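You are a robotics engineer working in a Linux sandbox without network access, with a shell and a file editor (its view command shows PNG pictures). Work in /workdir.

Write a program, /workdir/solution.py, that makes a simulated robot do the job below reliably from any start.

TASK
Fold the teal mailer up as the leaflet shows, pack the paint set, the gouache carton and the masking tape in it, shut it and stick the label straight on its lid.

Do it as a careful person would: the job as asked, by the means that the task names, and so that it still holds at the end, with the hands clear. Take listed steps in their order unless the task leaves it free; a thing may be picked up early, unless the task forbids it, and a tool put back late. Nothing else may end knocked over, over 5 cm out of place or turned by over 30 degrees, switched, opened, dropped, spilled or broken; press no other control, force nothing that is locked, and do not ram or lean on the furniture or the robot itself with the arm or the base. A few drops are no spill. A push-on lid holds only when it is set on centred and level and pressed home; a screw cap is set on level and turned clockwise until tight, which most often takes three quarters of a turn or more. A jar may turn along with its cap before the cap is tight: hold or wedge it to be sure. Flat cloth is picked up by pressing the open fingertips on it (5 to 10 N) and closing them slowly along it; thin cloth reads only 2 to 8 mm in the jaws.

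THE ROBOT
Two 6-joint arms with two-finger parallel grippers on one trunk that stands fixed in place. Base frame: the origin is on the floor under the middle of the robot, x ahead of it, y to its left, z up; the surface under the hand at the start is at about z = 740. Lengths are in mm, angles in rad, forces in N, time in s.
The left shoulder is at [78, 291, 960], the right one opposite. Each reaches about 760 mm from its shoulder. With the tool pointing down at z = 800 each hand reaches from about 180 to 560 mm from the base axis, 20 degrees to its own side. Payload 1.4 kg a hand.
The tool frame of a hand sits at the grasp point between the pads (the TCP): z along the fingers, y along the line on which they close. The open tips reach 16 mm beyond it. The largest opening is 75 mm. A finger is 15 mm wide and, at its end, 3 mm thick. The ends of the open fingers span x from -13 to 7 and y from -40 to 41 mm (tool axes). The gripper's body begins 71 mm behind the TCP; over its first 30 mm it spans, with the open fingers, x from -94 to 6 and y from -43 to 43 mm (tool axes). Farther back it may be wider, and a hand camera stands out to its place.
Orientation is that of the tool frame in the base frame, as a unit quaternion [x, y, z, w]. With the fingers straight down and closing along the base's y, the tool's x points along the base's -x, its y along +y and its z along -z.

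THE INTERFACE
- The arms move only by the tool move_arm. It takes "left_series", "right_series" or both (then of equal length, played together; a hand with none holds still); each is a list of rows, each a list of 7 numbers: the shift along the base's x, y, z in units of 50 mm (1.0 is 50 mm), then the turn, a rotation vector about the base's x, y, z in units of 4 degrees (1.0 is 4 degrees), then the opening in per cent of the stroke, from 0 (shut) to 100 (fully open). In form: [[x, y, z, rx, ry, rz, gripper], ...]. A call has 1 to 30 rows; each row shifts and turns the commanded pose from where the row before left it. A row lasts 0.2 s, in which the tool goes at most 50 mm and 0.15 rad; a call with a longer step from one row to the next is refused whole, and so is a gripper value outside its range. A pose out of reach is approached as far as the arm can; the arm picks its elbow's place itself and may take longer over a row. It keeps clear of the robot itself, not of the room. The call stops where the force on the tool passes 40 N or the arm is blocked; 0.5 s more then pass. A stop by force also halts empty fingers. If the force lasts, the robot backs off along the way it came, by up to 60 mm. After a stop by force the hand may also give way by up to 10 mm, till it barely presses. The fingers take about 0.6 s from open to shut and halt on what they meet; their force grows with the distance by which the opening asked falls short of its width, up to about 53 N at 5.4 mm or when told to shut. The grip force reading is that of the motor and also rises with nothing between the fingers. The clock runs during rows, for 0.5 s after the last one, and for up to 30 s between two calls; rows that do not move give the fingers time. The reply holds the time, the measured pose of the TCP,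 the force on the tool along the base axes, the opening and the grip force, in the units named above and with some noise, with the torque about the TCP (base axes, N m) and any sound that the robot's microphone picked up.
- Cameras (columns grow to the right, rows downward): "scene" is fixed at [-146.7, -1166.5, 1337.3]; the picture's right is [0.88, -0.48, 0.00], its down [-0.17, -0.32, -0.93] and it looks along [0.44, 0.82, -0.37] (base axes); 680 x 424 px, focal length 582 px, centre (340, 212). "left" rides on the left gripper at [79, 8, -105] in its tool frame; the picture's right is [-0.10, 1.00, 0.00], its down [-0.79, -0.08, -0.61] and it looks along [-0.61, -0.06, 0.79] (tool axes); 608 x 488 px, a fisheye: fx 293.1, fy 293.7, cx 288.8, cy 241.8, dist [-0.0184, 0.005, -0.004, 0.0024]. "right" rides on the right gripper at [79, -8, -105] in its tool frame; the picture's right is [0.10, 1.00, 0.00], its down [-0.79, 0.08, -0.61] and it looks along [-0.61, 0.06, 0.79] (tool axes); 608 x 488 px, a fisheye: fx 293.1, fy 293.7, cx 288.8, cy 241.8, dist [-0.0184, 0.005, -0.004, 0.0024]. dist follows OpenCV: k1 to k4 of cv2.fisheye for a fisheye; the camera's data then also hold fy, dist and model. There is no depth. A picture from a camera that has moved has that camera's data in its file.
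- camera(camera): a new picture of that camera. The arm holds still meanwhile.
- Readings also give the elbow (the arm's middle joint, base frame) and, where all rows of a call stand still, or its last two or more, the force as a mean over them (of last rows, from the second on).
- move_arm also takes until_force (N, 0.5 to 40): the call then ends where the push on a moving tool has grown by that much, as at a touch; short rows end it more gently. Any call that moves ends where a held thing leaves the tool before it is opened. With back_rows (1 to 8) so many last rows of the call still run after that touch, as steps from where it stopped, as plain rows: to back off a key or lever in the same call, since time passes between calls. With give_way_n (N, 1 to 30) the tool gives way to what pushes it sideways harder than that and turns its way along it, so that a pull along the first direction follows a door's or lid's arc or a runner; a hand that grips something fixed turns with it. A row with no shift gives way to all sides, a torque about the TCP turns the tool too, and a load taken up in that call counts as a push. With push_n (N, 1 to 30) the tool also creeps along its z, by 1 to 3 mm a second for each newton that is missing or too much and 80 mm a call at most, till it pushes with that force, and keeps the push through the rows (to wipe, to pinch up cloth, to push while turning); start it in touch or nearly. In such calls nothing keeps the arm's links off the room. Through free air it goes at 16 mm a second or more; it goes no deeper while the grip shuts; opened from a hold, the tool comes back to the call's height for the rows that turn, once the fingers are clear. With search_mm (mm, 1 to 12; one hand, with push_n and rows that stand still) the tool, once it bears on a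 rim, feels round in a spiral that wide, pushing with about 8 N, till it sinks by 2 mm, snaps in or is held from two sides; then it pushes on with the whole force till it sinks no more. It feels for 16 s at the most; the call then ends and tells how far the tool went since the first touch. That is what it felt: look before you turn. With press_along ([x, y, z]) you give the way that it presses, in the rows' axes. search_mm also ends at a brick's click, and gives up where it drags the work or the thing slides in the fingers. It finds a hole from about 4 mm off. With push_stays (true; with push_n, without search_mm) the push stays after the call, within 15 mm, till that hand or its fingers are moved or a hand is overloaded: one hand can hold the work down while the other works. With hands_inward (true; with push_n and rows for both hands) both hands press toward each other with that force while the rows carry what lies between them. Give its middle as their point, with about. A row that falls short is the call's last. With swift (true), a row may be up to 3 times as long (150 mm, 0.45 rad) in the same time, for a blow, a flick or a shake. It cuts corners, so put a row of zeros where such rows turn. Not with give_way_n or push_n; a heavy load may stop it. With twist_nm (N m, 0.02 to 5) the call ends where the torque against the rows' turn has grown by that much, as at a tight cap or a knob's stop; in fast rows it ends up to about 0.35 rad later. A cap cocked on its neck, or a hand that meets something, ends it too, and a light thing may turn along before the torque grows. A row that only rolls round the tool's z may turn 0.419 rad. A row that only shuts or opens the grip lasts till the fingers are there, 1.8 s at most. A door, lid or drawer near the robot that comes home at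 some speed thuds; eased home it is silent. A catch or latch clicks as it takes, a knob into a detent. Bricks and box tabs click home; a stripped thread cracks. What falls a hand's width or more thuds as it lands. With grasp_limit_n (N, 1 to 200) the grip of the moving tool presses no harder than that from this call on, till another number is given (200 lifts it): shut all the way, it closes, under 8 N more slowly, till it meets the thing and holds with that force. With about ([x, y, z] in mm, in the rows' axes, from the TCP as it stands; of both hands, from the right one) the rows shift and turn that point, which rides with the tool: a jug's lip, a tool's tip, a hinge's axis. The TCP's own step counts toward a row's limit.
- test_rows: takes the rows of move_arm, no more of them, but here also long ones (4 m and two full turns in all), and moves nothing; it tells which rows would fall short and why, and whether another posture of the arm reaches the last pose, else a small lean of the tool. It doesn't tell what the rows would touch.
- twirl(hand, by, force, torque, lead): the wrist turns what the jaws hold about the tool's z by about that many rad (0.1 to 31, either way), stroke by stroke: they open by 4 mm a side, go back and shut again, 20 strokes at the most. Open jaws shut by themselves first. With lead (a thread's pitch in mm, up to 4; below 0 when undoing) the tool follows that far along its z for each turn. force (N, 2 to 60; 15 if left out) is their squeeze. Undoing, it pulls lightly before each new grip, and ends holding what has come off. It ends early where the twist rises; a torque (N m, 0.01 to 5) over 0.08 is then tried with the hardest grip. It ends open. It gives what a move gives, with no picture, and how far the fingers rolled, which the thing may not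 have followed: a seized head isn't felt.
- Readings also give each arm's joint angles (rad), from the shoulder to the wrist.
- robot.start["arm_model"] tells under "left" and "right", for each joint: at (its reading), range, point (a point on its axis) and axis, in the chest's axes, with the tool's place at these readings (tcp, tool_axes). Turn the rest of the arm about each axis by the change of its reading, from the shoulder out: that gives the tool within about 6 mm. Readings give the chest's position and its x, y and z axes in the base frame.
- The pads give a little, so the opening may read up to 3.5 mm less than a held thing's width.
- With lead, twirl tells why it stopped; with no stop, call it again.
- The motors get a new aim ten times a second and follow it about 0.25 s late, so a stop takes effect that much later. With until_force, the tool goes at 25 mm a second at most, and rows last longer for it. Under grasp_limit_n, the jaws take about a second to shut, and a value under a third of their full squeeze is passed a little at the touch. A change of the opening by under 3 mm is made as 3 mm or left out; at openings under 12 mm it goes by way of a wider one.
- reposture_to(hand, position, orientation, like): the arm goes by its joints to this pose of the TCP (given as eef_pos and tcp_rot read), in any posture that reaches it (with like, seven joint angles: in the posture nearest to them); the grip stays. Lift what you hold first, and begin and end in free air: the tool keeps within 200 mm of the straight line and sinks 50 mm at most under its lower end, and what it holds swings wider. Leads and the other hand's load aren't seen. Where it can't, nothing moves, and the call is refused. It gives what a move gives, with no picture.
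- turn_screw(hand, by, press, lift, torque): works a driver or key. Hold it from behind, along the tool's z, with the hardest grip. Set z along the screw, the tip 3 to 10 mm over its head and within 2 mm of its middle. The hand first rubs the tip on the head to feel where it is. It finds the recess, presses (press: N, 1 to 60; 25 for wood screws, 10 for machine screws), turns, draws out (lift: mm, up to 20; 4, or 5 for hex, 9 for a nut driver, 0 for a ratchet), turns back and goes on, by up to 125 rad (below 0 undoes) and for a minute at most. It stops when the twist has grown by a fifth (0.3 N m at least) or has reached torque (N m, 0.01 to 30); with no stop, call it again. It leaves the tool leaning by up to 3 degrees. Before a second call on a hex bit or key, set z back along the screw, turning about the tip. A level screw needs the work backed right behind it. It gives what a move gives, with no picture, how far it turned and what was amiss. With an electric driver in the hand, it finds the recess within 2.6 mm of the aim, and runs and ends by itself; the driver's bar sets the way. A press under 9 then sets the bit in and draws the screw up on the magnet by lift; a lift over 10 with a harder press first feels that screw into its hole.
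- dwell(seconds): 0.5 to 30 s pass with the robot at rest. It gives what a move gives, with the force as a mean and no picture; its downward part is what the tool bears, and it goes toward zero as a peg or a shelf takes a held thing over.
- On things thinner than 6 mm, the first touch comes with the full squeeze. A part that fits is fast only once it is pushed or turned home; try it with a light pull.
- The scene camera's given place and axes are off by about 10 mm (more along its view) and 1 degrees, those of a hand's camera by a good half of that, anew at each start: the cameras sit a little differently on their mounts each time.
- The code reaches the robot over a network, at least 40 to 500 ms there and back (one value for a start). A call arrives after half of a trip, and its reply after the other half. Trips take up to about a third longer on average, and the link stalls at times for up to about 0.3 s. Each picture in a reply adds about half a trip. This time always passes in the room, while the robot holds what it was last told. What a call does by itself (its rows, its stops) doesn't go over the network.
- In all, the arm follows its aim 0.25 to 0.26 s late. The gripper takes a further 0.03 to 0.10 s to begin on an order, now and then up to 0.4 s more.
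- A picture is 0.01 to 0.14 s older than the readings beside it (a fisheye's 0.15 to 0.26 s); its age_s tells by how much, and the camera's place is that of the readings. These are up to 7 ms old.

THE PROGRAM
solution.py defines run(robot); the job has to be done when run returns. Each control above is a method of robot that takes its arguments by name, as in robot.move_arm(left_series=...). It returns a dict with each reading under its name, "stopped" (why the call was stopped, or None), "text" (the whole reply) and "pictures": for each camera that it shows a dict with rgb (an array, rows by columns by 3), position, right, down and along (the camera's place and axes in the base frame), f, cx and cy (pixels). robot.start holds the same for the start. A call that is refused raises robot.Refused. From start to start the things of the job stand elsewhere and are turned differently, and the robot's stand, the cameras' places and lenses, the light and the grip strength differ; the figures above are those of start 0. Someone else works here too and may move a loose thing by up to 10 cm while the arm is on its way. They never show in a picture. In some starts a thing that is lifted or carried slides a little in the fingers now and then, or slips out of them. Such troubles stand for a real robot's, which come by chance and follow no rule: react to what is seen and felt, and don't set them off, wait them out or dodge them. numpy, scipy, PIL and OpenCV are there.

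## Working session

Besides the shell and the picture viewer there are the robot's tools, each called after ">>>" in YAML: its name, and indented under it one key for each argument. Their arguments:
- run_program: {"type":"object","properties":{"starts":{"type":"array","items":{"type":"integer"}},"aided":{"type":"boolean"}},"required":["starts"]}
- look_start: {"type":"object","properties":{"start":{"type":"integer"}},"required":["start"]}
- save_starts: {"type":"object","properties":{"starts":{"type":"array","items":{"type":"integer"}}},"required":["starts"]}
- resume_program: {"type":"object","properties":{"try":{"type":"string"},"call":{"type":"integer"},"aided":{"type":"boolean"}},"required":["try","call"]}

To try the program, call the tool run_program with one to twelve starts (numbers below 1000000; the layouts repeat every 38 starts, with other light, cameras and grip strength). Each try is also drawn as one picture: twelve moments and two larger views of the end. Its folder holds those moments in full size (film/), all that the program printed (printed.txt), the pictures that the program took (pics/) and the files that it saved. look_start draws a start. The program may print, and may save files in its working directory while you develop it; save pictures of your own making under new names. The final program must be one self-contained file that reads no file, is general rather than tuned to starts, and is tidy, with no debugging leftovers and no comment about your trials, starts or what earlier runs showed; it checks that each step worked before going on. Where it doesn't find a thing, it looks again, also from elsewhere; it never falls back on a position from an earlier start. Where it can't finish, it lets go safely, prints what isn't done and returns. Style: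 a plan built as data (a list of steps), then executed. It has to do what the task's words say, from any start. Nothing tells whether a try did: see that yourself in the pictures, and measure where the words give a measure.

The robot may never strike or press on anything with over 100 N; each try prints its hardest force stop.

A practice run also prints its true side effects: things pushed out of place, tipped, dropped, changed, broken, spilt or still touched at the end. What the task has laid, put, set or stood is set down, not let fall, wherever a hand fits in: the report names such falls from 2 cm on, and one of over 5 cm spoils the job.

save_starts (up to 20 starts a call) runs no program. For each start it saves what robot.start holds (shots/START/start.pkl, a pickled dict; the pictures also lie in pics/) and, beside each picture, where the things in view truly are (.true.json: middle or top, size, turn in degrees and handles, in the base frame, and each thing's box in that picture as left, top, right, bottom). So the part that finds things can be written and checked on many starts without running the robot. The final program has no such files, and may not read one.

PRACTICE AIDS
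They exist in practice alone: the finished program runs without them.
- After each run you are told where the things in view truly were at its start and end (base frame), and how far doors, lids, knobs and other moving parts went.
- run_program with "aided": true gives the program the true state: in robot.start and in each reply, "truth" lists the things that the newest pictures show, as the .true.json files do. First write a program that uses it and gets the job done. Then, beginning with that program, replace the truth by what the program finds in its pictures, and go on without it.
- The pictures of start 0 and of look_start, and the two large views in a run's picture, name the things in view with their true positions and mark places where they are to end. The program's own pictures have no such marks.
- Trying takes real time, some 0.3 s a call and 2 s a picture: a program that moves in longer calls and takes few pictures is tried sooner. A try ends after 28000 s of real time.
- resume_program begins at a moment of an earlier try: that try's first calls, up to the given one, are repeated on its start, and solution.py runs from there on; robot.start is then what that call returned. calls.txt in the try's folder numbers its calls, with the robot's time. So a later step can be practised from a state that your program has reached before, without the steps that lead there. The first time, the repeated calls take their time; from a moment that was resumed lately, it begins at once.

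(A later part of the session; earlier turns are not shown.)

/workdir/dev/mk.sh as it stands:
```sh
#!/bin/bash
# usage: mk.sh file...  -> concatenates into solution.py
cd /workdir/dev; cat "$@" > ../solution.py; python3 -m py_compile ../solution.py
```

>>> resume_program:
  try: "028_start13"
  call: 50
  aided: true

```text
start 13: the program crashed; ended at 107 s after 16 calls; force stops 0; side effects: pc mailer lid is still touched; pc mailer right dust is still touched; picture: runs/042_start13/film.png
truly, at the start (base frame, mm): teal mailer middle [388.0, -89.0, 741.0], turned -87.0 degrees; paint set middle [575.0, 148.0, 750.0], turned 70.0 degrees; teal mailer inside top [392.0, -88.0, 743.0], turned -87.0 degrees; gouache carton middle [302.0, 331.0, 751.0], turned -3.0 degrees; masking tape middle [435.0, 272.0, 749.0], turned -115.0 degrees; label middle [300.0, -432.0, 815.0], turned -77.0 degrees; teal mailer right outer wall middle [394.0, -209.0, 741.0], turned to -0.0 degrees (shut 90.0, open 0.0); teal mailer right front ear middle [311.0, -208.0, 741.0], turned to -0.0 degrees (shut 90.0, open 0.0); teal mailer right wall top middle [396.0, -240.0, 741.0], turned to 0.0 degrees (shut 90.0, open 0.0); teal mailer front wall middle [304.0, -93.0, 741.0], turned to 0.0 degrees (shut 90.0, open 0.0); teal mailer right inner wall middle [398.0, -271.0, 741.0], turned to 0.0 degrees (shut 90.0, open 0.0); teal mailer right back ear middle [476.0, -199.0, 741.0], turned to 0.0 degrees (shut 90.0, open 0.0); teal mailer back wall middle [472.0, -84.0, 741.0], turned to -0.0 degrees (shut 90.0, open 0.0); teal mailer left front ear middle [299.0, 22.0, 741.0], turned to -0.0 degrees (shut 90.0, open 0.0); teal mailer left outer wall middle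 [381.0, 32.0, 741.0], turned to -0.0 degrees (shut 90.0, open 0.0); teal mailer right lid wing middle [561.0, -181.0, 741.0], turned to 0.0 degrees (shut 90.0, open 0.0)
truly, at the end (base frame, mm): teal mailer middle [348.0, -31.0, 742.0], turned -89.0 degrees; paint set middle [575.0, 148.0, 750.0], turned 70.0 degrees; teal mailer inside top [352.0, -31.0, 743.0], turned -89.0 degrees; gouache carton middle [302.0, 331.0, 751.0], turned -3.0 degrees; masking tape middle [435.0, 272.0, 749.0], turned -115.0 degrees; label middle [300.0, -432.0, 815.0], turned -77.0 degrees; teal mailer right lid wing middle [518.0, -129.0, 744.0], turned to 6.7 degrees (shut 90.0, open 0.0); teal mailer lid middle [514.0, -27.0, 741.0], turned to 0.0 degrees (shut 90.0, open 0.0); teal mailer left lid wing middle [513.0, 75.0, 742.0], turned to 0.1 degrees (shut 90.0, open 0.0); teal mailer tuck flap middle [593.0, -25.0, 741.0], turned to 0.1 degrees (shut 90.0, open 0.0); teal mailer right back ear middle [434.0, -144.0, 742.0], turned to 0.0 degrees (shut 90.0, open 0.0); teal mailer back wall middle [432.0, -29.0, 741.0], turned to -0.0 degrees (shut 90.0, open 0.0); teal mailer left back ear middle [428.0, 86.0, 742.0], turned to 0.0 degrees (shut 90.0, open 0.0); teal mailer right outer wall middle [351.0, -152.0, 742.0], turned to 0.0 degrees (shut 90.0, open 0.0); teal mailer right wall top middle [352.0, -183.0, 742.0], turned to -0.0 degrees (shut 90.0, open 0.0); teal mailer right inner wall middle [353.0, -213.0, 742.0], turned to -0.0 degrees (shut 90.0, open 0.0)
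truly, parts that move: teal mailer right outer wall turns from 90 (shut) to 0 (open) degrees: -0 at the start, -0 to -0 on the way, 0 at the end; teal mailer right front ear turns from 90 (shut) to 0 (open) degrees: -0 at the start, -0 to -0 on the way, 0 at the end; teal mailer right wall top turns from 90 (shut) to 0 (open) degrees: 0 at the start, 0 to 0 on the way, -0 at the end; teal mailer front wall turns from 90 (shut) to 0 (open) degrees: 0 at the start, 0 to 0 on the way, 0 at the end; teal mailer right inner wall turns from 90 (shut) to 0 (open) degrees: 0 at the start, 0 to 0 on the way, -0 at the end; teal mailer right back ear turns from 90 (shut) to 0 (open) degrees: 0 at the start, 0 to 0 on the way, 0 at the end; teal mailer back wall turns from 90 (shut) to 0 (open) degrees: -0 at the start, -0 to -0 on the way, -0 at the end; teal mailer left front ear turns from 90 (shut) to 0 (open) degrees: -0 at the start, -0 to -0 on the way, 0 at the end
hold [-45.4 172.1  -0.7] [-3.   3.3 16.9]
held 91.7 @[348, -31, 742] -89 t0
meet: -2.6 z2.2 a=0; in: -11.7 z2.7 a=0; 2.0: -11.5 z5.0 a=1; 2.9: -12.1 z9.1 a=6; 2.9: -11.7 z9.1 a=6; STOP 104.8 None ['right hand out of reach, approached as far as the arm can: row 1 (row 1: the arm would meet the other arm; short by 7.0 mm and 0.017 rad)']
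3.8: -11.7 z9.1 a=7; STOP 105.7 None ['right hand out of reach, approached as far as the arm can: row 1 (row 1: the arm would meet the other arm; short by 31.0 mm and 0.105 rad)']
4.7: -11.7 z9.1 a=7; STOP 106.6 None ['right hand out of reach, approached as far as the arm can: row 1 (row 1: the arm would meet the other arm; short by 32.0 mm and 0.105 rad)']
Traceback (most recent call last):
  File "solution.py", line 465, in run
    w.pry('right',('wing',1),[127.5,178],[1,0],45.5,10,48,-Y,tilt=4,wd=60,down=5,gain=.9,ft=2,along=20)
    ~~~~~^^^^^^^^^^^^^^^^^^^^^^^^^^^^^^^^^^^^^^^^^^^^^^^^^^^^^^^^^^^^^^^^^^^^^^^^^^^^^^^^^^^^^^^^^^^^^^
  File "solution.py", line 433, in pry
    s.do(h,at(k+5,off*0-6),-rad(k)*push+rad(k+90)*ft,step=20); p=st(f'{ft:.1f}')-p0+n*L
    ~~~~^^^^^^^^^^^^^^^^^^^^^^^^^^^^^^^^^^^^^^^^^^^^^^^^^^^^^
  File "solution.py", line 402, in do
    return s.g.move(**{h:T,'f'+h[0]:f,'g'+h[0]:grip},**kw)
           ~~~~~~~~^^^^^^^^^^^^^^^^^^^^^^^^^^^^^^^^^^^^^^^
  File "solution.py", line 233, in move
    if s.stops>2: raise Trouble('stops')
                  ^^^^^^^^^^^^^^^^^^^^^^
<run_path>.Trouble: stops
```

```bash
cd /workdir; ls; ls dev; cat dev/m.sh; wc -l dev/*.py
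```

```text
__pycache__
dev
pics
runs
shots
solution.py
start0
base.py
blank.py
dry.py
e1.py
e10.py
e11.py
e12.py
e13.py
e14.py
e15.py
e16.py
e17.py
e18.py
e19.py
e2.py
e20.py
e3.py
e4.py
e5.py
e6.py
e7.py
e8.py
e9.py
lib.py
m.sh
mk.sh
model.py
off.py
rig.py
v.py
work.py
#!/bin/bash
cd /workdir/dev; ./mk.sh base.py blank.py rig.py model.py work.py $1.py && python3 dry.py
   79 dev/base.py
   56 dev/blank.py
   32 dev/dry.py
   17 dev/e1.py
   26 dev/e10.py
   17 dev/e11.py
   17 dev/e12.py
    7 dev/e13.py
   14 dev/e14.py
   22 dev/e15.py
    9 dev/e16.py
   18 dev/e17.py
   13 dev/e18.py
   25 dev/e19.py
   24 dev/e2.py
   20 dev/e20.py
    9 dev/e3.py
   16 dev/e4.py
   14 dev/e5.py
   17 dev/e6.py
   21 dev/e7.py
   20 dev/e8.py
    9 dev/e9.py
   15 dev/lib.py
   29 dev/model.py
   40 dev/off.py
  203 dev/rig.py
    8 dev/v.py
   90 dev/work.py
  887 total
```

```bash
cd /workdir/dev; cat base.py blank.py
```

```text
import math, time, pickle
import numpy as np, cv2
from scipy.spatial.transform import Rotation as Rot

np.set_printoptions(precision=1,suppress=True,linewidth=200)
HANDS=('left','right')
def unit(v):
    v=np.asarray(v,float); return v/np.linalg.norm(v)
def rot(axis,deg): return Rot.from_rotvec(unit(axis)*math.radians(deg)).as_matrix()
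def pose(p,R):
    T=np.eye(4); T[:3,:3]=R; T[:3,3]=p; return T
DOWN=np.diag([-1.,1,-1])
def tool(z,x):
    z=unit(z); x=np.asarray(x,float); x=unit(x-z*(x@z)); return np.c_[x,np.cross(z,x),z]
def read_pose(r,h): return pose(r[h+'_eef_pos'],Rot.from_quat(r[h+'_tcp_rot']).as_matrix())

class Kin:
    def __init__(s,start,h):
        m=start['arm_model'][h]; idx=[0,1,3,4,5,6]
        C=np.array(start['chest axes']).T; c=np.array(start['chest position'])
        s.at=np.array(m['at'])[idx]; s.rng=np.array(m['range'])[idx]
        s.pt=np.array(m['point'])[idx]@C.T+c; s.ax=np.array(m['axis'])[idx]@C.T
        s.ax/=np.linalg.norm(s.ax,axis=1)[:,None]
        s.T0=pose(C@np.array(m['tcp'])+c,Rot.from_matrix(C@np.array(m['tool_axes']).T).as_matrix())
    def fk(s,q,jac=False):
        T=np.eye(4); P=[];A=[]
        for i in range(6):
            P.append(T[:3,:3]@s.pt[i]+T[:3,3]); A.append(T[:3,:3]@s.ax[i])
            R=cv2.Rodrigues(s.ax[i]*(q[i]-s.at[i]))[0]
            T=T@pose(s.pt[i]-R@s.pt[i],R)
        T=T@s.T0
        if not jac: return T
        P=np.array(P);A=np.array(A)
        return T,np.r_[np.cross(A,T[:3,3]-P).T,A.T],P,A
    def ik(s,T,q=None,offset=0,lever=200,margin=0):
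        q=(s.at if q is None else q).copy()
        lo,hi=s.rng[:,0]+margin,s.rng[:,1]-margin
        for _ in range(50):
            F,J,_,_=s.fk(q+offset,True)
            e=np.r_[T[:3,3]-F[:3,3],lever*cv2.Rodrigues(T[:3,:3]@F[:3,:3].T)[0].ravel()]
            if np.linalg.norm(e)<.02: break
            J=J*np.r_[1,1,1,lever,lever,lever][:,None]
            for _ in range(2):
                d=np.linalg.solve(J.T@J+25*np.eye(6),J.T@e)
                J=J*~(((q<=lo)&(d<0))|((q>=hi)&(d>0)))
            if np.abs(d).max()<1e-5: break
            q=np.clip(q+d*min(1,.4/np.abs(d).max()),lo,hi)
        return q,np.linalg.norm(e)

class Cam:
    def __init__(s,p):
        s.rgb=p['rgb']; s.f=np.array([p['f'],p.get('fy',p['f'])]); s.c=np.array([p['cx'],p['cy']])
        s.k=np.array(p['dist']) if p.get('model')=='fisheye' else None
        s.T=pose(p['position'],Rot.from_matrix(np.c_[p['right'],p['down'],p['along']]).as_matrix())
    def project(s,P,T=None):
        T=s.T if T is None else T
        X=(np.asarray(P,float)-T[:3,3])@T[:3,:3]
        if s.k is None: return X[...,:2]/np.maximum(X[...,2:],1e-6)*s.f+s.c
        r=np.hypot(X[...,0],X[...,1])+1e-9; t=np.arctan2(r,X[...,2]); t2=np.minimum(t*t,2.5)
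        d=t*(1+t2*(s.k[0]+t2*(s.k[1]+t2*(s.k[2]+t2*s.k[3]))))
        return X[...,:2]*(d/r)[...,None]*s.f+s.c
    def rays(s,uv,T=None):
        T=s.T if T is None else T
        x=(np.asarray(uv,float)-s.c)/s.f
        if s.k is None: v=np.concatenate([x,np.ones_like(x[...,:1])],-1)
        else:
            d=np.hypot(x[...,0],x[...,1])+1e-9; t=d.copy()
            for _ in range(5):
                t2=t*t; t=d/(1+t2*(s.k[0]+t2*(s.k[1]+t2*(s.k[2]+t2*s.k[3]))))
            v=np.concatenate([x*(np.sin(t)/d)[...,None],np.cos(t)[...,None]],-1)
        return v@T[:3,:3].T
    def on_plane(s,uv,z,T=None):
        T=s.T if T is None else T
        v=s.rays(uv,T); return T[:3,3]+v*((z-T[2,3])/v[...,2])[...,None]
    def rectify(s,F,x0,x1,y0,y1,res,z=0,T=None,img=None):
        X,Y=np.meshgrid(np.arange(x0,x1,res),np.arange(y1,y0,-res))
        P=np.stack([X,Y,np.full_like(X,z,float)],-1)@F[:3,:3].T+F[:3,3]
        uv=s.project(P,T).astype(np.float32)
        return cv2.remap(s.rgb if img is None else img,uv[...,0],uv[...,1],cv2.INTER_CUBIC)

BOARD=3.
HALF=[(0,-100.2),(5.5,-101.6),(9.5,-105.5),(10.9,-111),(89.9,-111),(89.9,-109.4),(117.5,-107.3),(141.9,-93.3),(141.9,-63.5),(137.7,-59),
      (148.3,-57),(148.3,-53.8),(208,-50.4),(208,50.4),(148.3,53.8),(148.3,57),(137.7,59),(141.9,63.5),(141.9,93.3),(117.5,107.3),(89.9,109.4),
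      (89.9,115.5),(103,123),(112,133.5),(127.5,159.5),(127.5,198),(82.5,213.5),(82.5,221),(77,221),(77,248),(74.5,258),(68.5,264),(60,267.5),(0,267.5)]
OUTLINE=np.array(HALF+[(-x,y) for x,y in HALF[-2:0:-1]],float)
def edge_samples(poly,step=5.,trim=2.5):
    P=[];N=[];I=[]
    for i,(a,b) in enumerate(zip(poly,np.roll(poly,-1,0))):
        L=np.linalg.norm(b-a)
        if L<9: continue
        d=(b-a)/L
        for t in np.linspace(trim,L-trim,max(2,int(L/step))):
            P.append(a+d*t);N.append((d[1],-d[0]));I.append(i)
    return np.array(P),np.array(N),np.array(I)
def tealness(rgb):
    f=rgb.astype(np.float32); return (f[...,1]-f[...,0])/(f[...,1]+f[...,0]+20)
def sample(img,uv):
    uv=np.asarray(uv,np.float32); return cv2.remap(img,uv[...,0],uv[...,1],cv2.INTER_LINEAR)
def find_edges(cam,uv,n,reach):
    """Offsets along n at which teal gives way to the table."""
    f=cam.rgb.astype(np.float32)
    t=np.arange(-reach-4,reach+4.01,.5)
    S=sample(f,uv[:,None]+t[None,:,None]*n[:,None])
    R,G,B=S[...,0],S[...,1],S[...,2]
    teal=(G-R)/(G+R+20); wood=(R-B)/(R+B+20)
    k=np.arange(8,len(t)-8)
    g=(R[:,k+1]-R[:,k-1]+R[:,k+2]-R[:,k-2])
    ok=(np.maximum(teal[:,k-8],teal[:,k-5])>.14)&(wood[:,k+6]>.06)&(R[:,k+6]>1.4*R[:,k-6])
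    g=np.where(ok,g,0)*(1-.3*np.abs(t[k])/reach)
    j=g.argmax(1); i=np.arange(len(uv)); good=g[i,j]>15
    j=j+8
    w=np.clip(j[:,None]+np.arange(-6,7),0,len(t)-1); r=R[i[:,None],w]
    lo=r[:,:5].min(1); hi=r[:,-2:].mean(1)
    frac=np.clip((r-lo[:,None])/np.maximum(hi-lo,1)[:,None],0,1)
    return t[j]+.5*(6.5-frac.sum(1)),good
def nudge(T,x): return T@pose(x[:3],cv2.Rodrigues(np.asarray(x[3:6])/200.)[0])
def fit_flat(cam,T,reaches=(20,12,6,3,2),full=False):
    """T: the camera's pose in the blank's frame; refined on the outline."""
    P2,N2,I=edge_samples(OUTLINE)
    N=np.c_[N2,np.zeros(len(N2))]; D=np.cross([0,0,1],N)
    for reach in reaches:
        facing=((T[:2,3]-P2)*N2).sum(1)>0
        P=np.c_[P2,np.where(facing,0,BOARD)]
        uv=cam.project(P,T); d=cam.project(P+D,T)-uv; d/=np.linalg.norm(d,axis=1)[:,None]
        n=np.c_[d[:,1],-d[:,0]]; n*=np.sign(((cam.project(P+N,T)-uv)*n).sum(1))[:,None]
        off,good=find_edges(cam,uv,n,reach)
        if good.sum()<20: return T,0,9
        tgt=uv+n*off[:,None]
        for _ in range(4):
            f=lambda x:((cam.project(P,nudge(T,x))-tgt)*n).sum(1)[good]
            r=f(np.zeros(6)); J=np.array([(f(e*.1)-r)/.1 for e in np.eye(6)]).T
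            s=max(.3,1.5*np.median(np.abs(r))); w=1/(1+(r/(2*s))**2)
            T=nudge(T,-np.linalg.solve(J.T@(J*w[:,None])+.01*np.eye(6),J.T@(w*r)))
    if full: return T,P[good],n[good],tgt[good],I[good],r
    return T,int(good.sum()),float(np.median(np.abs(r)))
```

```bash
cd /workdir/dev; cat rig.py model.py
```

```text
from scipy.optimize import least_squares
TABLE=740.
FRICTION=np.radians([.14,.33,.27,.25,.24,.16])
JOINTS=[0,1,3,4,5,6]
STIFFNESS=np.array([80,80,80,10,10,10])*1000.
TIP=np.array([-2,0,15.])
inv=np.linalg.inv
def rotvec(R): return cv2.Rodrigues(np.ascontiguousarray(R))[0].ravel()
def blend(A,B,t): return pose(A[:3,3]+(B[:3,3]-A[:3,3])*t,cv2.Rodrigues(rotvec(B[:3,:3]@A[:3,:3].T)*t)[0]@A[:3,:3])
def shifted(T,d): return pose(T[:3,3]+d,T[:3,:3])
def apply(T,P): return np.asarray(P,float)@T[:3,:3].T+T[:3,3]
warn=print
class Trouble(Exception): pass

HAND_BALLS=np.array([[-4,0,0,10],[-14,0,-22,22],[-25,0,-48,32],[-62,0,-58,24],[-18,20,-85,26],[-18,-20,-85,26],[-70,20,-85,26],[-70,-20,-85,26],
                     [-44,0,-125,32],[-44,0,-166,36],[75,0,-115,22],[45,0,-125,12],[15,0,-125,12]],float)
def gap(A,B): return (np.linalg.norm(A[:,None,:3]-B[None,:,:3],axis=2)-A[:,None,3]-B[None,:,3]).min()
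GUARD=np.array([[0,-3,-4,7,8],[0,-86,-5,-57,11],[0,-2,28,-58,9],[0,-2,-28,-58,9],[0,-38,-6,-132,19],[0,-89,35,-71,7],[0,-85,-38,-86,8],[0,-43,0,-162,34],[0,91,0,-118,7],[0,48,0,-117,7],
  [1,34,-3,-13,29],[2,-1,9,-1,49],[2,-9,-42,71,23],[2,-17,-39,12,26],[1,-30,2,-4,31],[3,-3,7,-10,47],[3,-4,8,22,44],[3,-2,-32,65,32],[3,0,-27,107,37],[3,-12,-30,142,38],[3,-24,-32,178,39],[3,0,0,224,46],[3,-11,3,266,56],[3,-41,-45,212,49]],float)
class Arm:
    def guard(s,q):
        T,_,P,A=s.kin.fk(q,True); F=np.array([T,pose(P[4],tool(A[5],A[4])),pose(P[3],tool(A[4],A[3])),pose(P[3],tool(P[2]-P[3],A[3]))])[GUARD[:,0].astype(int)]
        return np.c_[np.einsum('kij,kj->ki',F[:,:3,:3],GUARD[:,1:4])+F[:,:3,3],GUARD[:,4]]
    def balls(s,q):
        T,_,P,_=s.kin.fk(q+s.offset,True)
        links=[P[4]]+[P[3]+(P[2]-P[3])*t for t in np.linspace(0,1,7)]+[(P[3]+P[4])/2]
        return np.r_[np.c_[apply(T,HAND_BALLS[:,:3]),HAND_BALLS[:,3]],np.c_[links,np.full(len(links),50)]]
    def __init__(s,start,h):
        s.h=h; s.side=1 if h=='left' else -1; s.kin=Kin(start,h)
        s.offset=np.zeros(6); s.read(start)
        s.sent=s.seen.copy()
        s.mount0=inv(s.seen)@Cam(start['pictures'][h]).T; s.mount=s.mount0.copy()
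        s.goal=s.now(); s.trim=np.zeros(6); s.lead=np.zeros(6); s.aim=s.q.copy(); s.grip=min(100.,s.width/.75)
    def read(s,r):
        s.seen=read_pose(r,s.h); s.q=np.array(r[s.h+'_joint angles'])[JOINTS]
        s.width=r[s.h+'_grip_width']; s.force=np.array(r[s.h+'_force'])
    def now(s): return s.kin.fk(s.q+s.offset)
    def solve(s,T,q):
        q,e=s.kin.ik(T,q,s.offset)
        return q,e
    push=np.zeros(3); point=TIP; bend=np.zeros(6)
    def command(s,q,push):
        T,J,_,_=s.kin.fk(q+s.offset,True)
        bend=J.T@np.r_[push,np.cross(T[:3,:3]@s.point,push)]/STIFFNESS
        s.lead=np.clip(s.lead+(q+bend-s.aim-s.bend)/.002,-1,1); s.aim=q; s.bend=bend
        return s.kin.fk(q+bend+s.trim+FRICTION*s.lead)

class Rig:
    def __init__(s,robot):
        s.r=robot; s.last=robot.start; s.arm={h:Arm(robot.start,h) for h in HANDS}; s.calls=0; s.log=[]
    def take(s,r):
        s.last=r; s.calls+=1; s.truth=r.get('truth')
        for a in s.arm.values(): a.read(r)
    def move(s,left=None,right=None,gl=None,gr=None,fl=None,fr=None,step=30,hold=0,**kw):
        ways={h:list(T) if isinstance(T,list) else [T] for h,T in zip(HANDS,(left,right)) if T is not None}
        for h,g in zip(HANDS,(gl,gr)):
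            if g is not None:
                s.arm[h].grip=g/.75; ways.setdefault(h,[s.arm[h].goal])
        pushes={}
        for h,f in zip(HANDS,(fl,fr)):
            if f is not None: ways.setdefault(h,[s.arm[h].goal])
            pushes[h]=np.atleast_2d(np.zeros(3) if f is None else f).astype(float)
        n=max(max(len(w),len(pushes[h])) for h,w in ways.items()); was={h:s.arm[h].push for h in ways}
        flags=set(); dense={h:[] for h in ways}; at={h:s.arm[h].goal for h in ways}
        for k in range(n):
            to={h:w[min(k,len(w)-1)] for h,w in ways.items()}
            f={h:pushes[h][min(k,len(pushes[h])-1)] for h in ways}
            m=max(max(1,math.ceil(np.linalg.norm(f[h]-was[h])/4),math.ceil(np.linalg.norm(to[h][:3,3]-at[h][:3,3])/step),math.ceil(np.linalg.norm(rotvec(to[h][:3,:3]@at[h][:3,:3].T))/min(.13,step/120))) for h in ways)
            for h in ways: dense[h]+=[(blend(at[h],to[h],(i+1)/m),was[h]+(f[h]-was[h])*(i+1)/m) for i in range(m)]
            at=to; was=f
        rows={}; sent={}; qs={h:[s.arm[h].q] for h in HANDS}; qc={h:[s.arm[h].aim+s.arm[h].bend] for h in HANDS}
        for h,way in dense.items():
            a=s.arm[h]; q=a.q.copy(); prev=a.sent; rows[h]=[]; sent[h]=[]
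            for T,a.push in way+[way[-1]]*hold:
                q,e=a.solve(T,q)
                if e>3: raise Trouble(f'{h} hand cannot reach {T[:3,3].round()} {e:.0f} {q.round(2)}')
                qs[h].append(q); C=a.command(q,a.push); qc[h].append(q+a.bend)
                lim=np.minimum(q+a.bend-a.kin.rng[:,0],a.kin.rng[:,1]-q-a.bend)
                if lim.min()<.02: flags.add(f'{h} joint {lim.argmin()}')
                B=a.balls(q+a.bend)[:13]
                if ((B[:,0]-B[:,3]<172)&(B[:,2]-B[:,3]<860)).any(): flags.add(h+' body')
                d=C[:3,3]-prev[:3,3]; w=rotvec(C[:3,:3]@prev[:3,:3].T)
                if np.linalg.norm(d)<.1 and np.linalg.norm(w)<1e-3: d=w=np.zeros(3)
                d=d*min(1,49.5/(np.linalg.norm(d)+1e-9)); w=w*min(1,.148/(np.linalg.norm(w)+1e-9))
                prev=pose(prev[:3,3]+d,cv2.Rodrigues(w)[0]@prev[:3,:3]); sent[h].append((prev,T))
                rows[h].append([*map(float,d/50),*map(float,np.degrees(w)/4),float(a.grip)])
        N=len(next(iter(rows.values())))
        gs=min(gap(*(s.arm[h].balls(qs[h][min(i,len(qs[h])-1)])[:14] for h in HANDS)) for i in range(1,N+1))
        gc=min(gap(*(s.arm[h].guard(qc[h][min(i,len(qc[h])-1)]) for h in HANDS)) for i in range(1,N+1))
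        if gs<8 or gc<12 or flags: warn('GAP',s.calls,round(gs),round(gc),*flags)
        for i in range(0,N,30):
            s.take(s.r.move_arm(**{h+'_series':v[i:i+30] for h,v in rows.items()},**kw))
            for h in ways: s.arm[h].sent,s.arm[h].goal=sent[h][min(i+30,N)-1]
            notes=[l for l in s.last['text'].split('\n') if 'out of reach' in l or 'short' in l]
            if s.last['stopped'] or notes:
                print('STOP',s.last['time'],s.last['stopped'],notes); s.stops=getattr(s,'stops',0)+1
                if s.stops>2: raise Trouble('stops')
                for h in ways:
                    a=s.arm[h]; a.sent=a.seen.copy(); a.goal=a.now(); a.aim=a.q.copy(); a.push=np.zeros(3); a.bend=np.zeros(6); a.resume=True
                return False
        return True
    def settle(s,*hands,tol=.8,tries=3):
        for _ in range(tries):
            off=[h for h in hands if np.linalg.norm(s.arm[h].now()[:3,3]-s.arm[h].goal[:3,3])>tol]
            if not off: return
            for h in off:
                a=s.arm[h]; e=a.aim-a.q; e[np.abs(e)<.0008]=0; a.trim+=e; a.lead=np.where(e,np.sign(e),a.lead)
            s.move(**{h:s.arm[h].goal for h in off},hold=1)
    def look(s,h,name=None):
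        r=s.r.camera(camera=h); s.calls+=1; s.truth=r.get('truth'); c=Cam(r['pictures'][h]); c.hand=h; c.name=name
        if h!='scene':
            a=s.arm[h]; c.q=a.q.copy(); c.T=a.now()@a.mount; c.width=a.width; c.lag=a.aim+a.trim-a.q
        c.tools={k:a.now() for k,a in s.arm.items()}; c.truth=r.get('truth')
        s.log.append(dict(c.__dict__))
        return c
    def show(s,tag,F=np.eye(4),hands=HANDS):
        for h in hands:
            a=s.arm[h]; T=inv(F)@a.now(); G=inv(F)@a.goal
            print(tag,h[0],s.last['time'],'p',T[:3,3].round(1),'err',(T[:3,3]-G[:3,3]).round(1),np.degrees(rotvec(T[:3,:3]@G[:3,:3].T)).round(1),'F',(F[:3,:3].T@a.force).round(1),'w',a.width)
    def ck(s,name):
        d={k:v for k,v in s.__dict__.items() if k not in ('r','log','arm')}
        d['arm']={h:dict(a.__dict__,kin=a.kin.__dict__) for h,a in s.arm.items()}
        pickle.dump(d,open(f'ck_{name}.pkl','wb')); print('CK',name,s.calls)
    def ang(s,tag='',F=None):
        o=[]
        for t in s.truth or []:
            n=t['name'].replace('teal mailer ','')
            if 'now' in t and abs(t['now'])>.5: o.append(''.join(w[0] for w in n.split())+f"={t['now']:.0f}")
            if n=='teal mailer': o.append(f"@{[int(c) for c in t['centre']]} {t['yaw']:.0f} t{t['tilt']}")
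        print(tag,s.last['time'],' '.join(sorted(o)))
    def save(s): pickle.dump(s.log,open('log.pkl','wb'))

def finger_tips(cam):
    """Pixels of the two open fingertips: the dark shapes' points farthest up the picture."""
    g=cam.rgb.astype(np.float32).max(2); out=[]
    for y in (-39,39):
        u,v=cam.project([7,y,16],cam.mount).round().astype(int)
        win=cv2.resize(g[v-28:v+29,u-28:u+29],None,fx=4,fy=4,interpolation=cv2.INTER_LINEAR)
        dark=np.percentile(win,3); bg=np.median(win[:40]); 
        n,lab,st,_=cv2.connectedComponentsWithStats(cv2.morphologyEx((win<(dark+bg)/2).astype(np.uint8),cv2.MORPH_OPEN,np.ones((7,7))))
        k=[i for i in range(1,n) if st[i,1]+st[i,3]==len(win)]
        if not k: return None
        ys,xs=np.nonzero(lab==max(k,key=lambda i:st[i,4])); top=ys.min()
        out.append([(xs[ys<top+10].mean()+.5)/4-.5+u-28,(top)/4-.5+v-28])
    return np.array(out)

def calibrate(rig,views,F):
    """views: (hand, joint readings, camera pose in the blank's frame, tip pixels, cam)."""
    def unpack(p):
        return F@pose([p[0],p[1],0],rot([0,0,1],p[2])),{h:(np.radians(p[3+12*i:9+12*i]),nudge(rig.arm[h].mount0,p[9+12*i:15+12*i])) for i,h in enumerate(HANDS)}
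    def res(p):
        B,m=unpack(p); r=[]
        for h,q,T,tips,cam in views:
            A=rig.arm[h].kin.fk(q+m[h][0]); C=B@T@inv(m[h][1])
            r+=[*(A[:3,3]-C[:3,3])/.8,*rotvec(A[:3,:3]@C[:3,:3].T)*200/.6]
        for h in HANDS:
            v=[x for x in views if x[0]==h and x[3] is not None]
            if v and TIPS is not None: r+=[*(v[0][4].project(TIPS,m[h][1])-np.median([x[3] for x in v],0)).ravel()/.5]
        return np.r_[r,p[:3]/[30,30,10],p[3:]/np.tile([.5,.6,.5,2,2,2,4,4,4,1.5,1.5,1.5],2)]
    o=least_squares(res,np.zeros(27),loss='soft_l1',f_scale=2.)
    B,m=unpack(o.x)
    for h in HANDS:
        a=rig.arm[h]; a.offset,a.mount=m[h]; a.goal=a.kin.fk(a.aim+a.offset); a.trim=np.mean([v[4].lag for v in views if v[0]==h],0)
    print('cal',o.x.round(1),'rms',np.sqrt(np.mean(o.fun[:6*len(views)]**2)).round(2))
    return B
TIPS=np.array([[5.5,-39,15],[5.5,39.6,15]])
def reachable(a,T,margin=.05):
    q,e=a.solve(T,a.kin.at); return e<.5 and np.min(np.minimum(q-a.kin.rng[:,0],a.kin.rng[:,1]-q))>margin
def survey(rig,F):
    views=[]; c=apply(F,[0,50,0])
    for h in HANDS:
        a=rig.arm[h]; o=HANDS[h=='left']
        az=math.degrees(math.atan2(c[1]-a.side*300,c[0]-60))
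        first=True
        for rad,lat,z,out,roll,yaw in ((-40,0,900,0,0,0),(-20,-70,840,15,25,-50),(-90,0,850,0,0,0),(0,70,840,15,-25,50),(30,0,830,25,0,0)):
            for back in range(0,200,20):
                T=pose(np.r_[c[:2],z]+rot([0,0,1],az)@[rad-back,lat,0],rot([0,0,1],az)@rot([0,1,0],-out)@rot([1,0,0],roll)@rot([0,0,1],yaw)@DOWN)
                if reachable(a,T,.12): break
            rig.move(**{h:T},**({o:pose([250,-a.side*380,980],DOWN)} if first else {}),hold=1,step=45); first=False
            cam=rig.look(h,'cal'); cam.mount=a.mount
            Tc,n,e=fit_flat(cam,inv(F)@cam.T,(40,30,20,12,6,3,2))
            if n>90 and e<.35: views.append((h,cam.q,Tc,finger_tips(cam),cam))
        print(h,np.degrees([v[4].lag for v in views if v[0]==h]).std(0).round(2).tolist())
    return calibrate(rig,views,F)
def thing(r,n): return next((t for t in r['truth'] if t['name']==n),None)
def true_frame(r):
    if not r["truth"]: return pose([388,-89,740],rot([0,0,1],-87))
    m=thing(r,'teal mailer'); return pose(m['centre'][:2]+[TABLE],rot([0,0,1],m['yaw']))

def resume(robot,run,name):
    import glob
    d=pickle.load(open(glob.glob(f'/workdir/runs/{run}_*/ck_{name}.pkl')[0],'rb'))
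    g=Rig.__new__(Rig); g.__dict__.update(d); g.r=robot; g.log=[]; g.arm={}
    for h,x in d['arm'].items():
        a=Arm.__new__(Arm); a.__dict__.update(x); a.kin=Kin.__new__(Kin); a.kin.__dict__.update(x['kin']); g.arm[h]=a
    return g
X,Y,Z=np.eye(3)
def lean(toward,deg,camera):
    """Fingers down, tipped by deg so that they point toward a level direction; camera side as given."""
    R=tool(-Z,camera)
    return rot(np.cross(toward,Z),deg)@R if deg else R
def tip_at(p,R,point=(-2,0,15)): return pose(np.asarray(p,float)-R@point,R)

def both_sides(half): return half+[(-x,y) for x,y in half[::-1]]
def die_cut():
    """name: (parent, point on the crease, way from the crease to the free edge, outline), all on the flat blank."""
    P={'base':(None,None,None,both_sides([(93.2,-56.5),(93.2,56.5)])),
       'front':('base',(0,-56.5),(0,-1),both_sides([(5.5,-101.6),(9.5,-105.5),(10.9,-111),(89.9,-111),(89.9,-56.5)])),
       'back':('base',(0,56.5),(0,1),both_sides([(89.9,56.5),(89.9,111.7)])),
       'lid':('back',(0,111.7),(0,1),both_sides([(82,111.7),(82,221)])),
       'flap':('lid',(0,221),(0,1),both_sides([(77,221),(77,248),(74.5,258),(68.5,264),(60,267.5)]))}
    ear=[(89.9,59),(137.7,59),(141.9,63.5),(141.9,93.3),(117.5,107.3),(89.9,109.4)]
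    for s in (1,-1):
        for name,parent,x,shape in (('front ear','front',89.9,[(x,-y) for x,y in ear[::-1]]),('back ear','back',89.9,ear),
                ('wing','lid',82,[(82,113),(89.9,115.5),(103,123),(112,133.5),(127.5,159.5),(127.5,198),(82,213.5)]),
                ('outer','base',93.2,[(93.2,-57),(148.3,-57),(148.3,57),(93.2,57)]),
                ('top',('outer',s),148.3,[(148.3,-53.8),(155.1,-53.8),(155.1,53.8),(148.3,53.8)]),
                ('inner',('top',s),155.1,[(155.1,-53.8),(208,-50.4),(208,50.4),(155.1,53.8)])):
            P[name,s]=(parent,(s*x,0),(s,0),[(s*a,b) for a,b in shape][::s])
    return P
PANELS=die_cut()
def panel_frame(name,angles):
    """Carries points of the flat blank to where they lie with the creases at these angles."""
    parent,at,out,_=PANELS[name]
    if parent is None: return np.eye(4)
    R=rot((out[1],-out[0],0),angles.get(name,0)); p=np.r_[at,BOARD/2]
    return panel_frame(parent,angles)@pose(p-R@p,R)
def level(deg): return np.array([math.cos(math.radians(deg)),math.sin(math.radians(deg)),0])
def hand(toward,tilt,camera,s=1):
    """Tool axes from bearings in degrees; s=-1 mirrors them left to right."""
    m=np.array([s,1,1]); return lean(level(toward)*m,tilt,level(camera)*m)
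```

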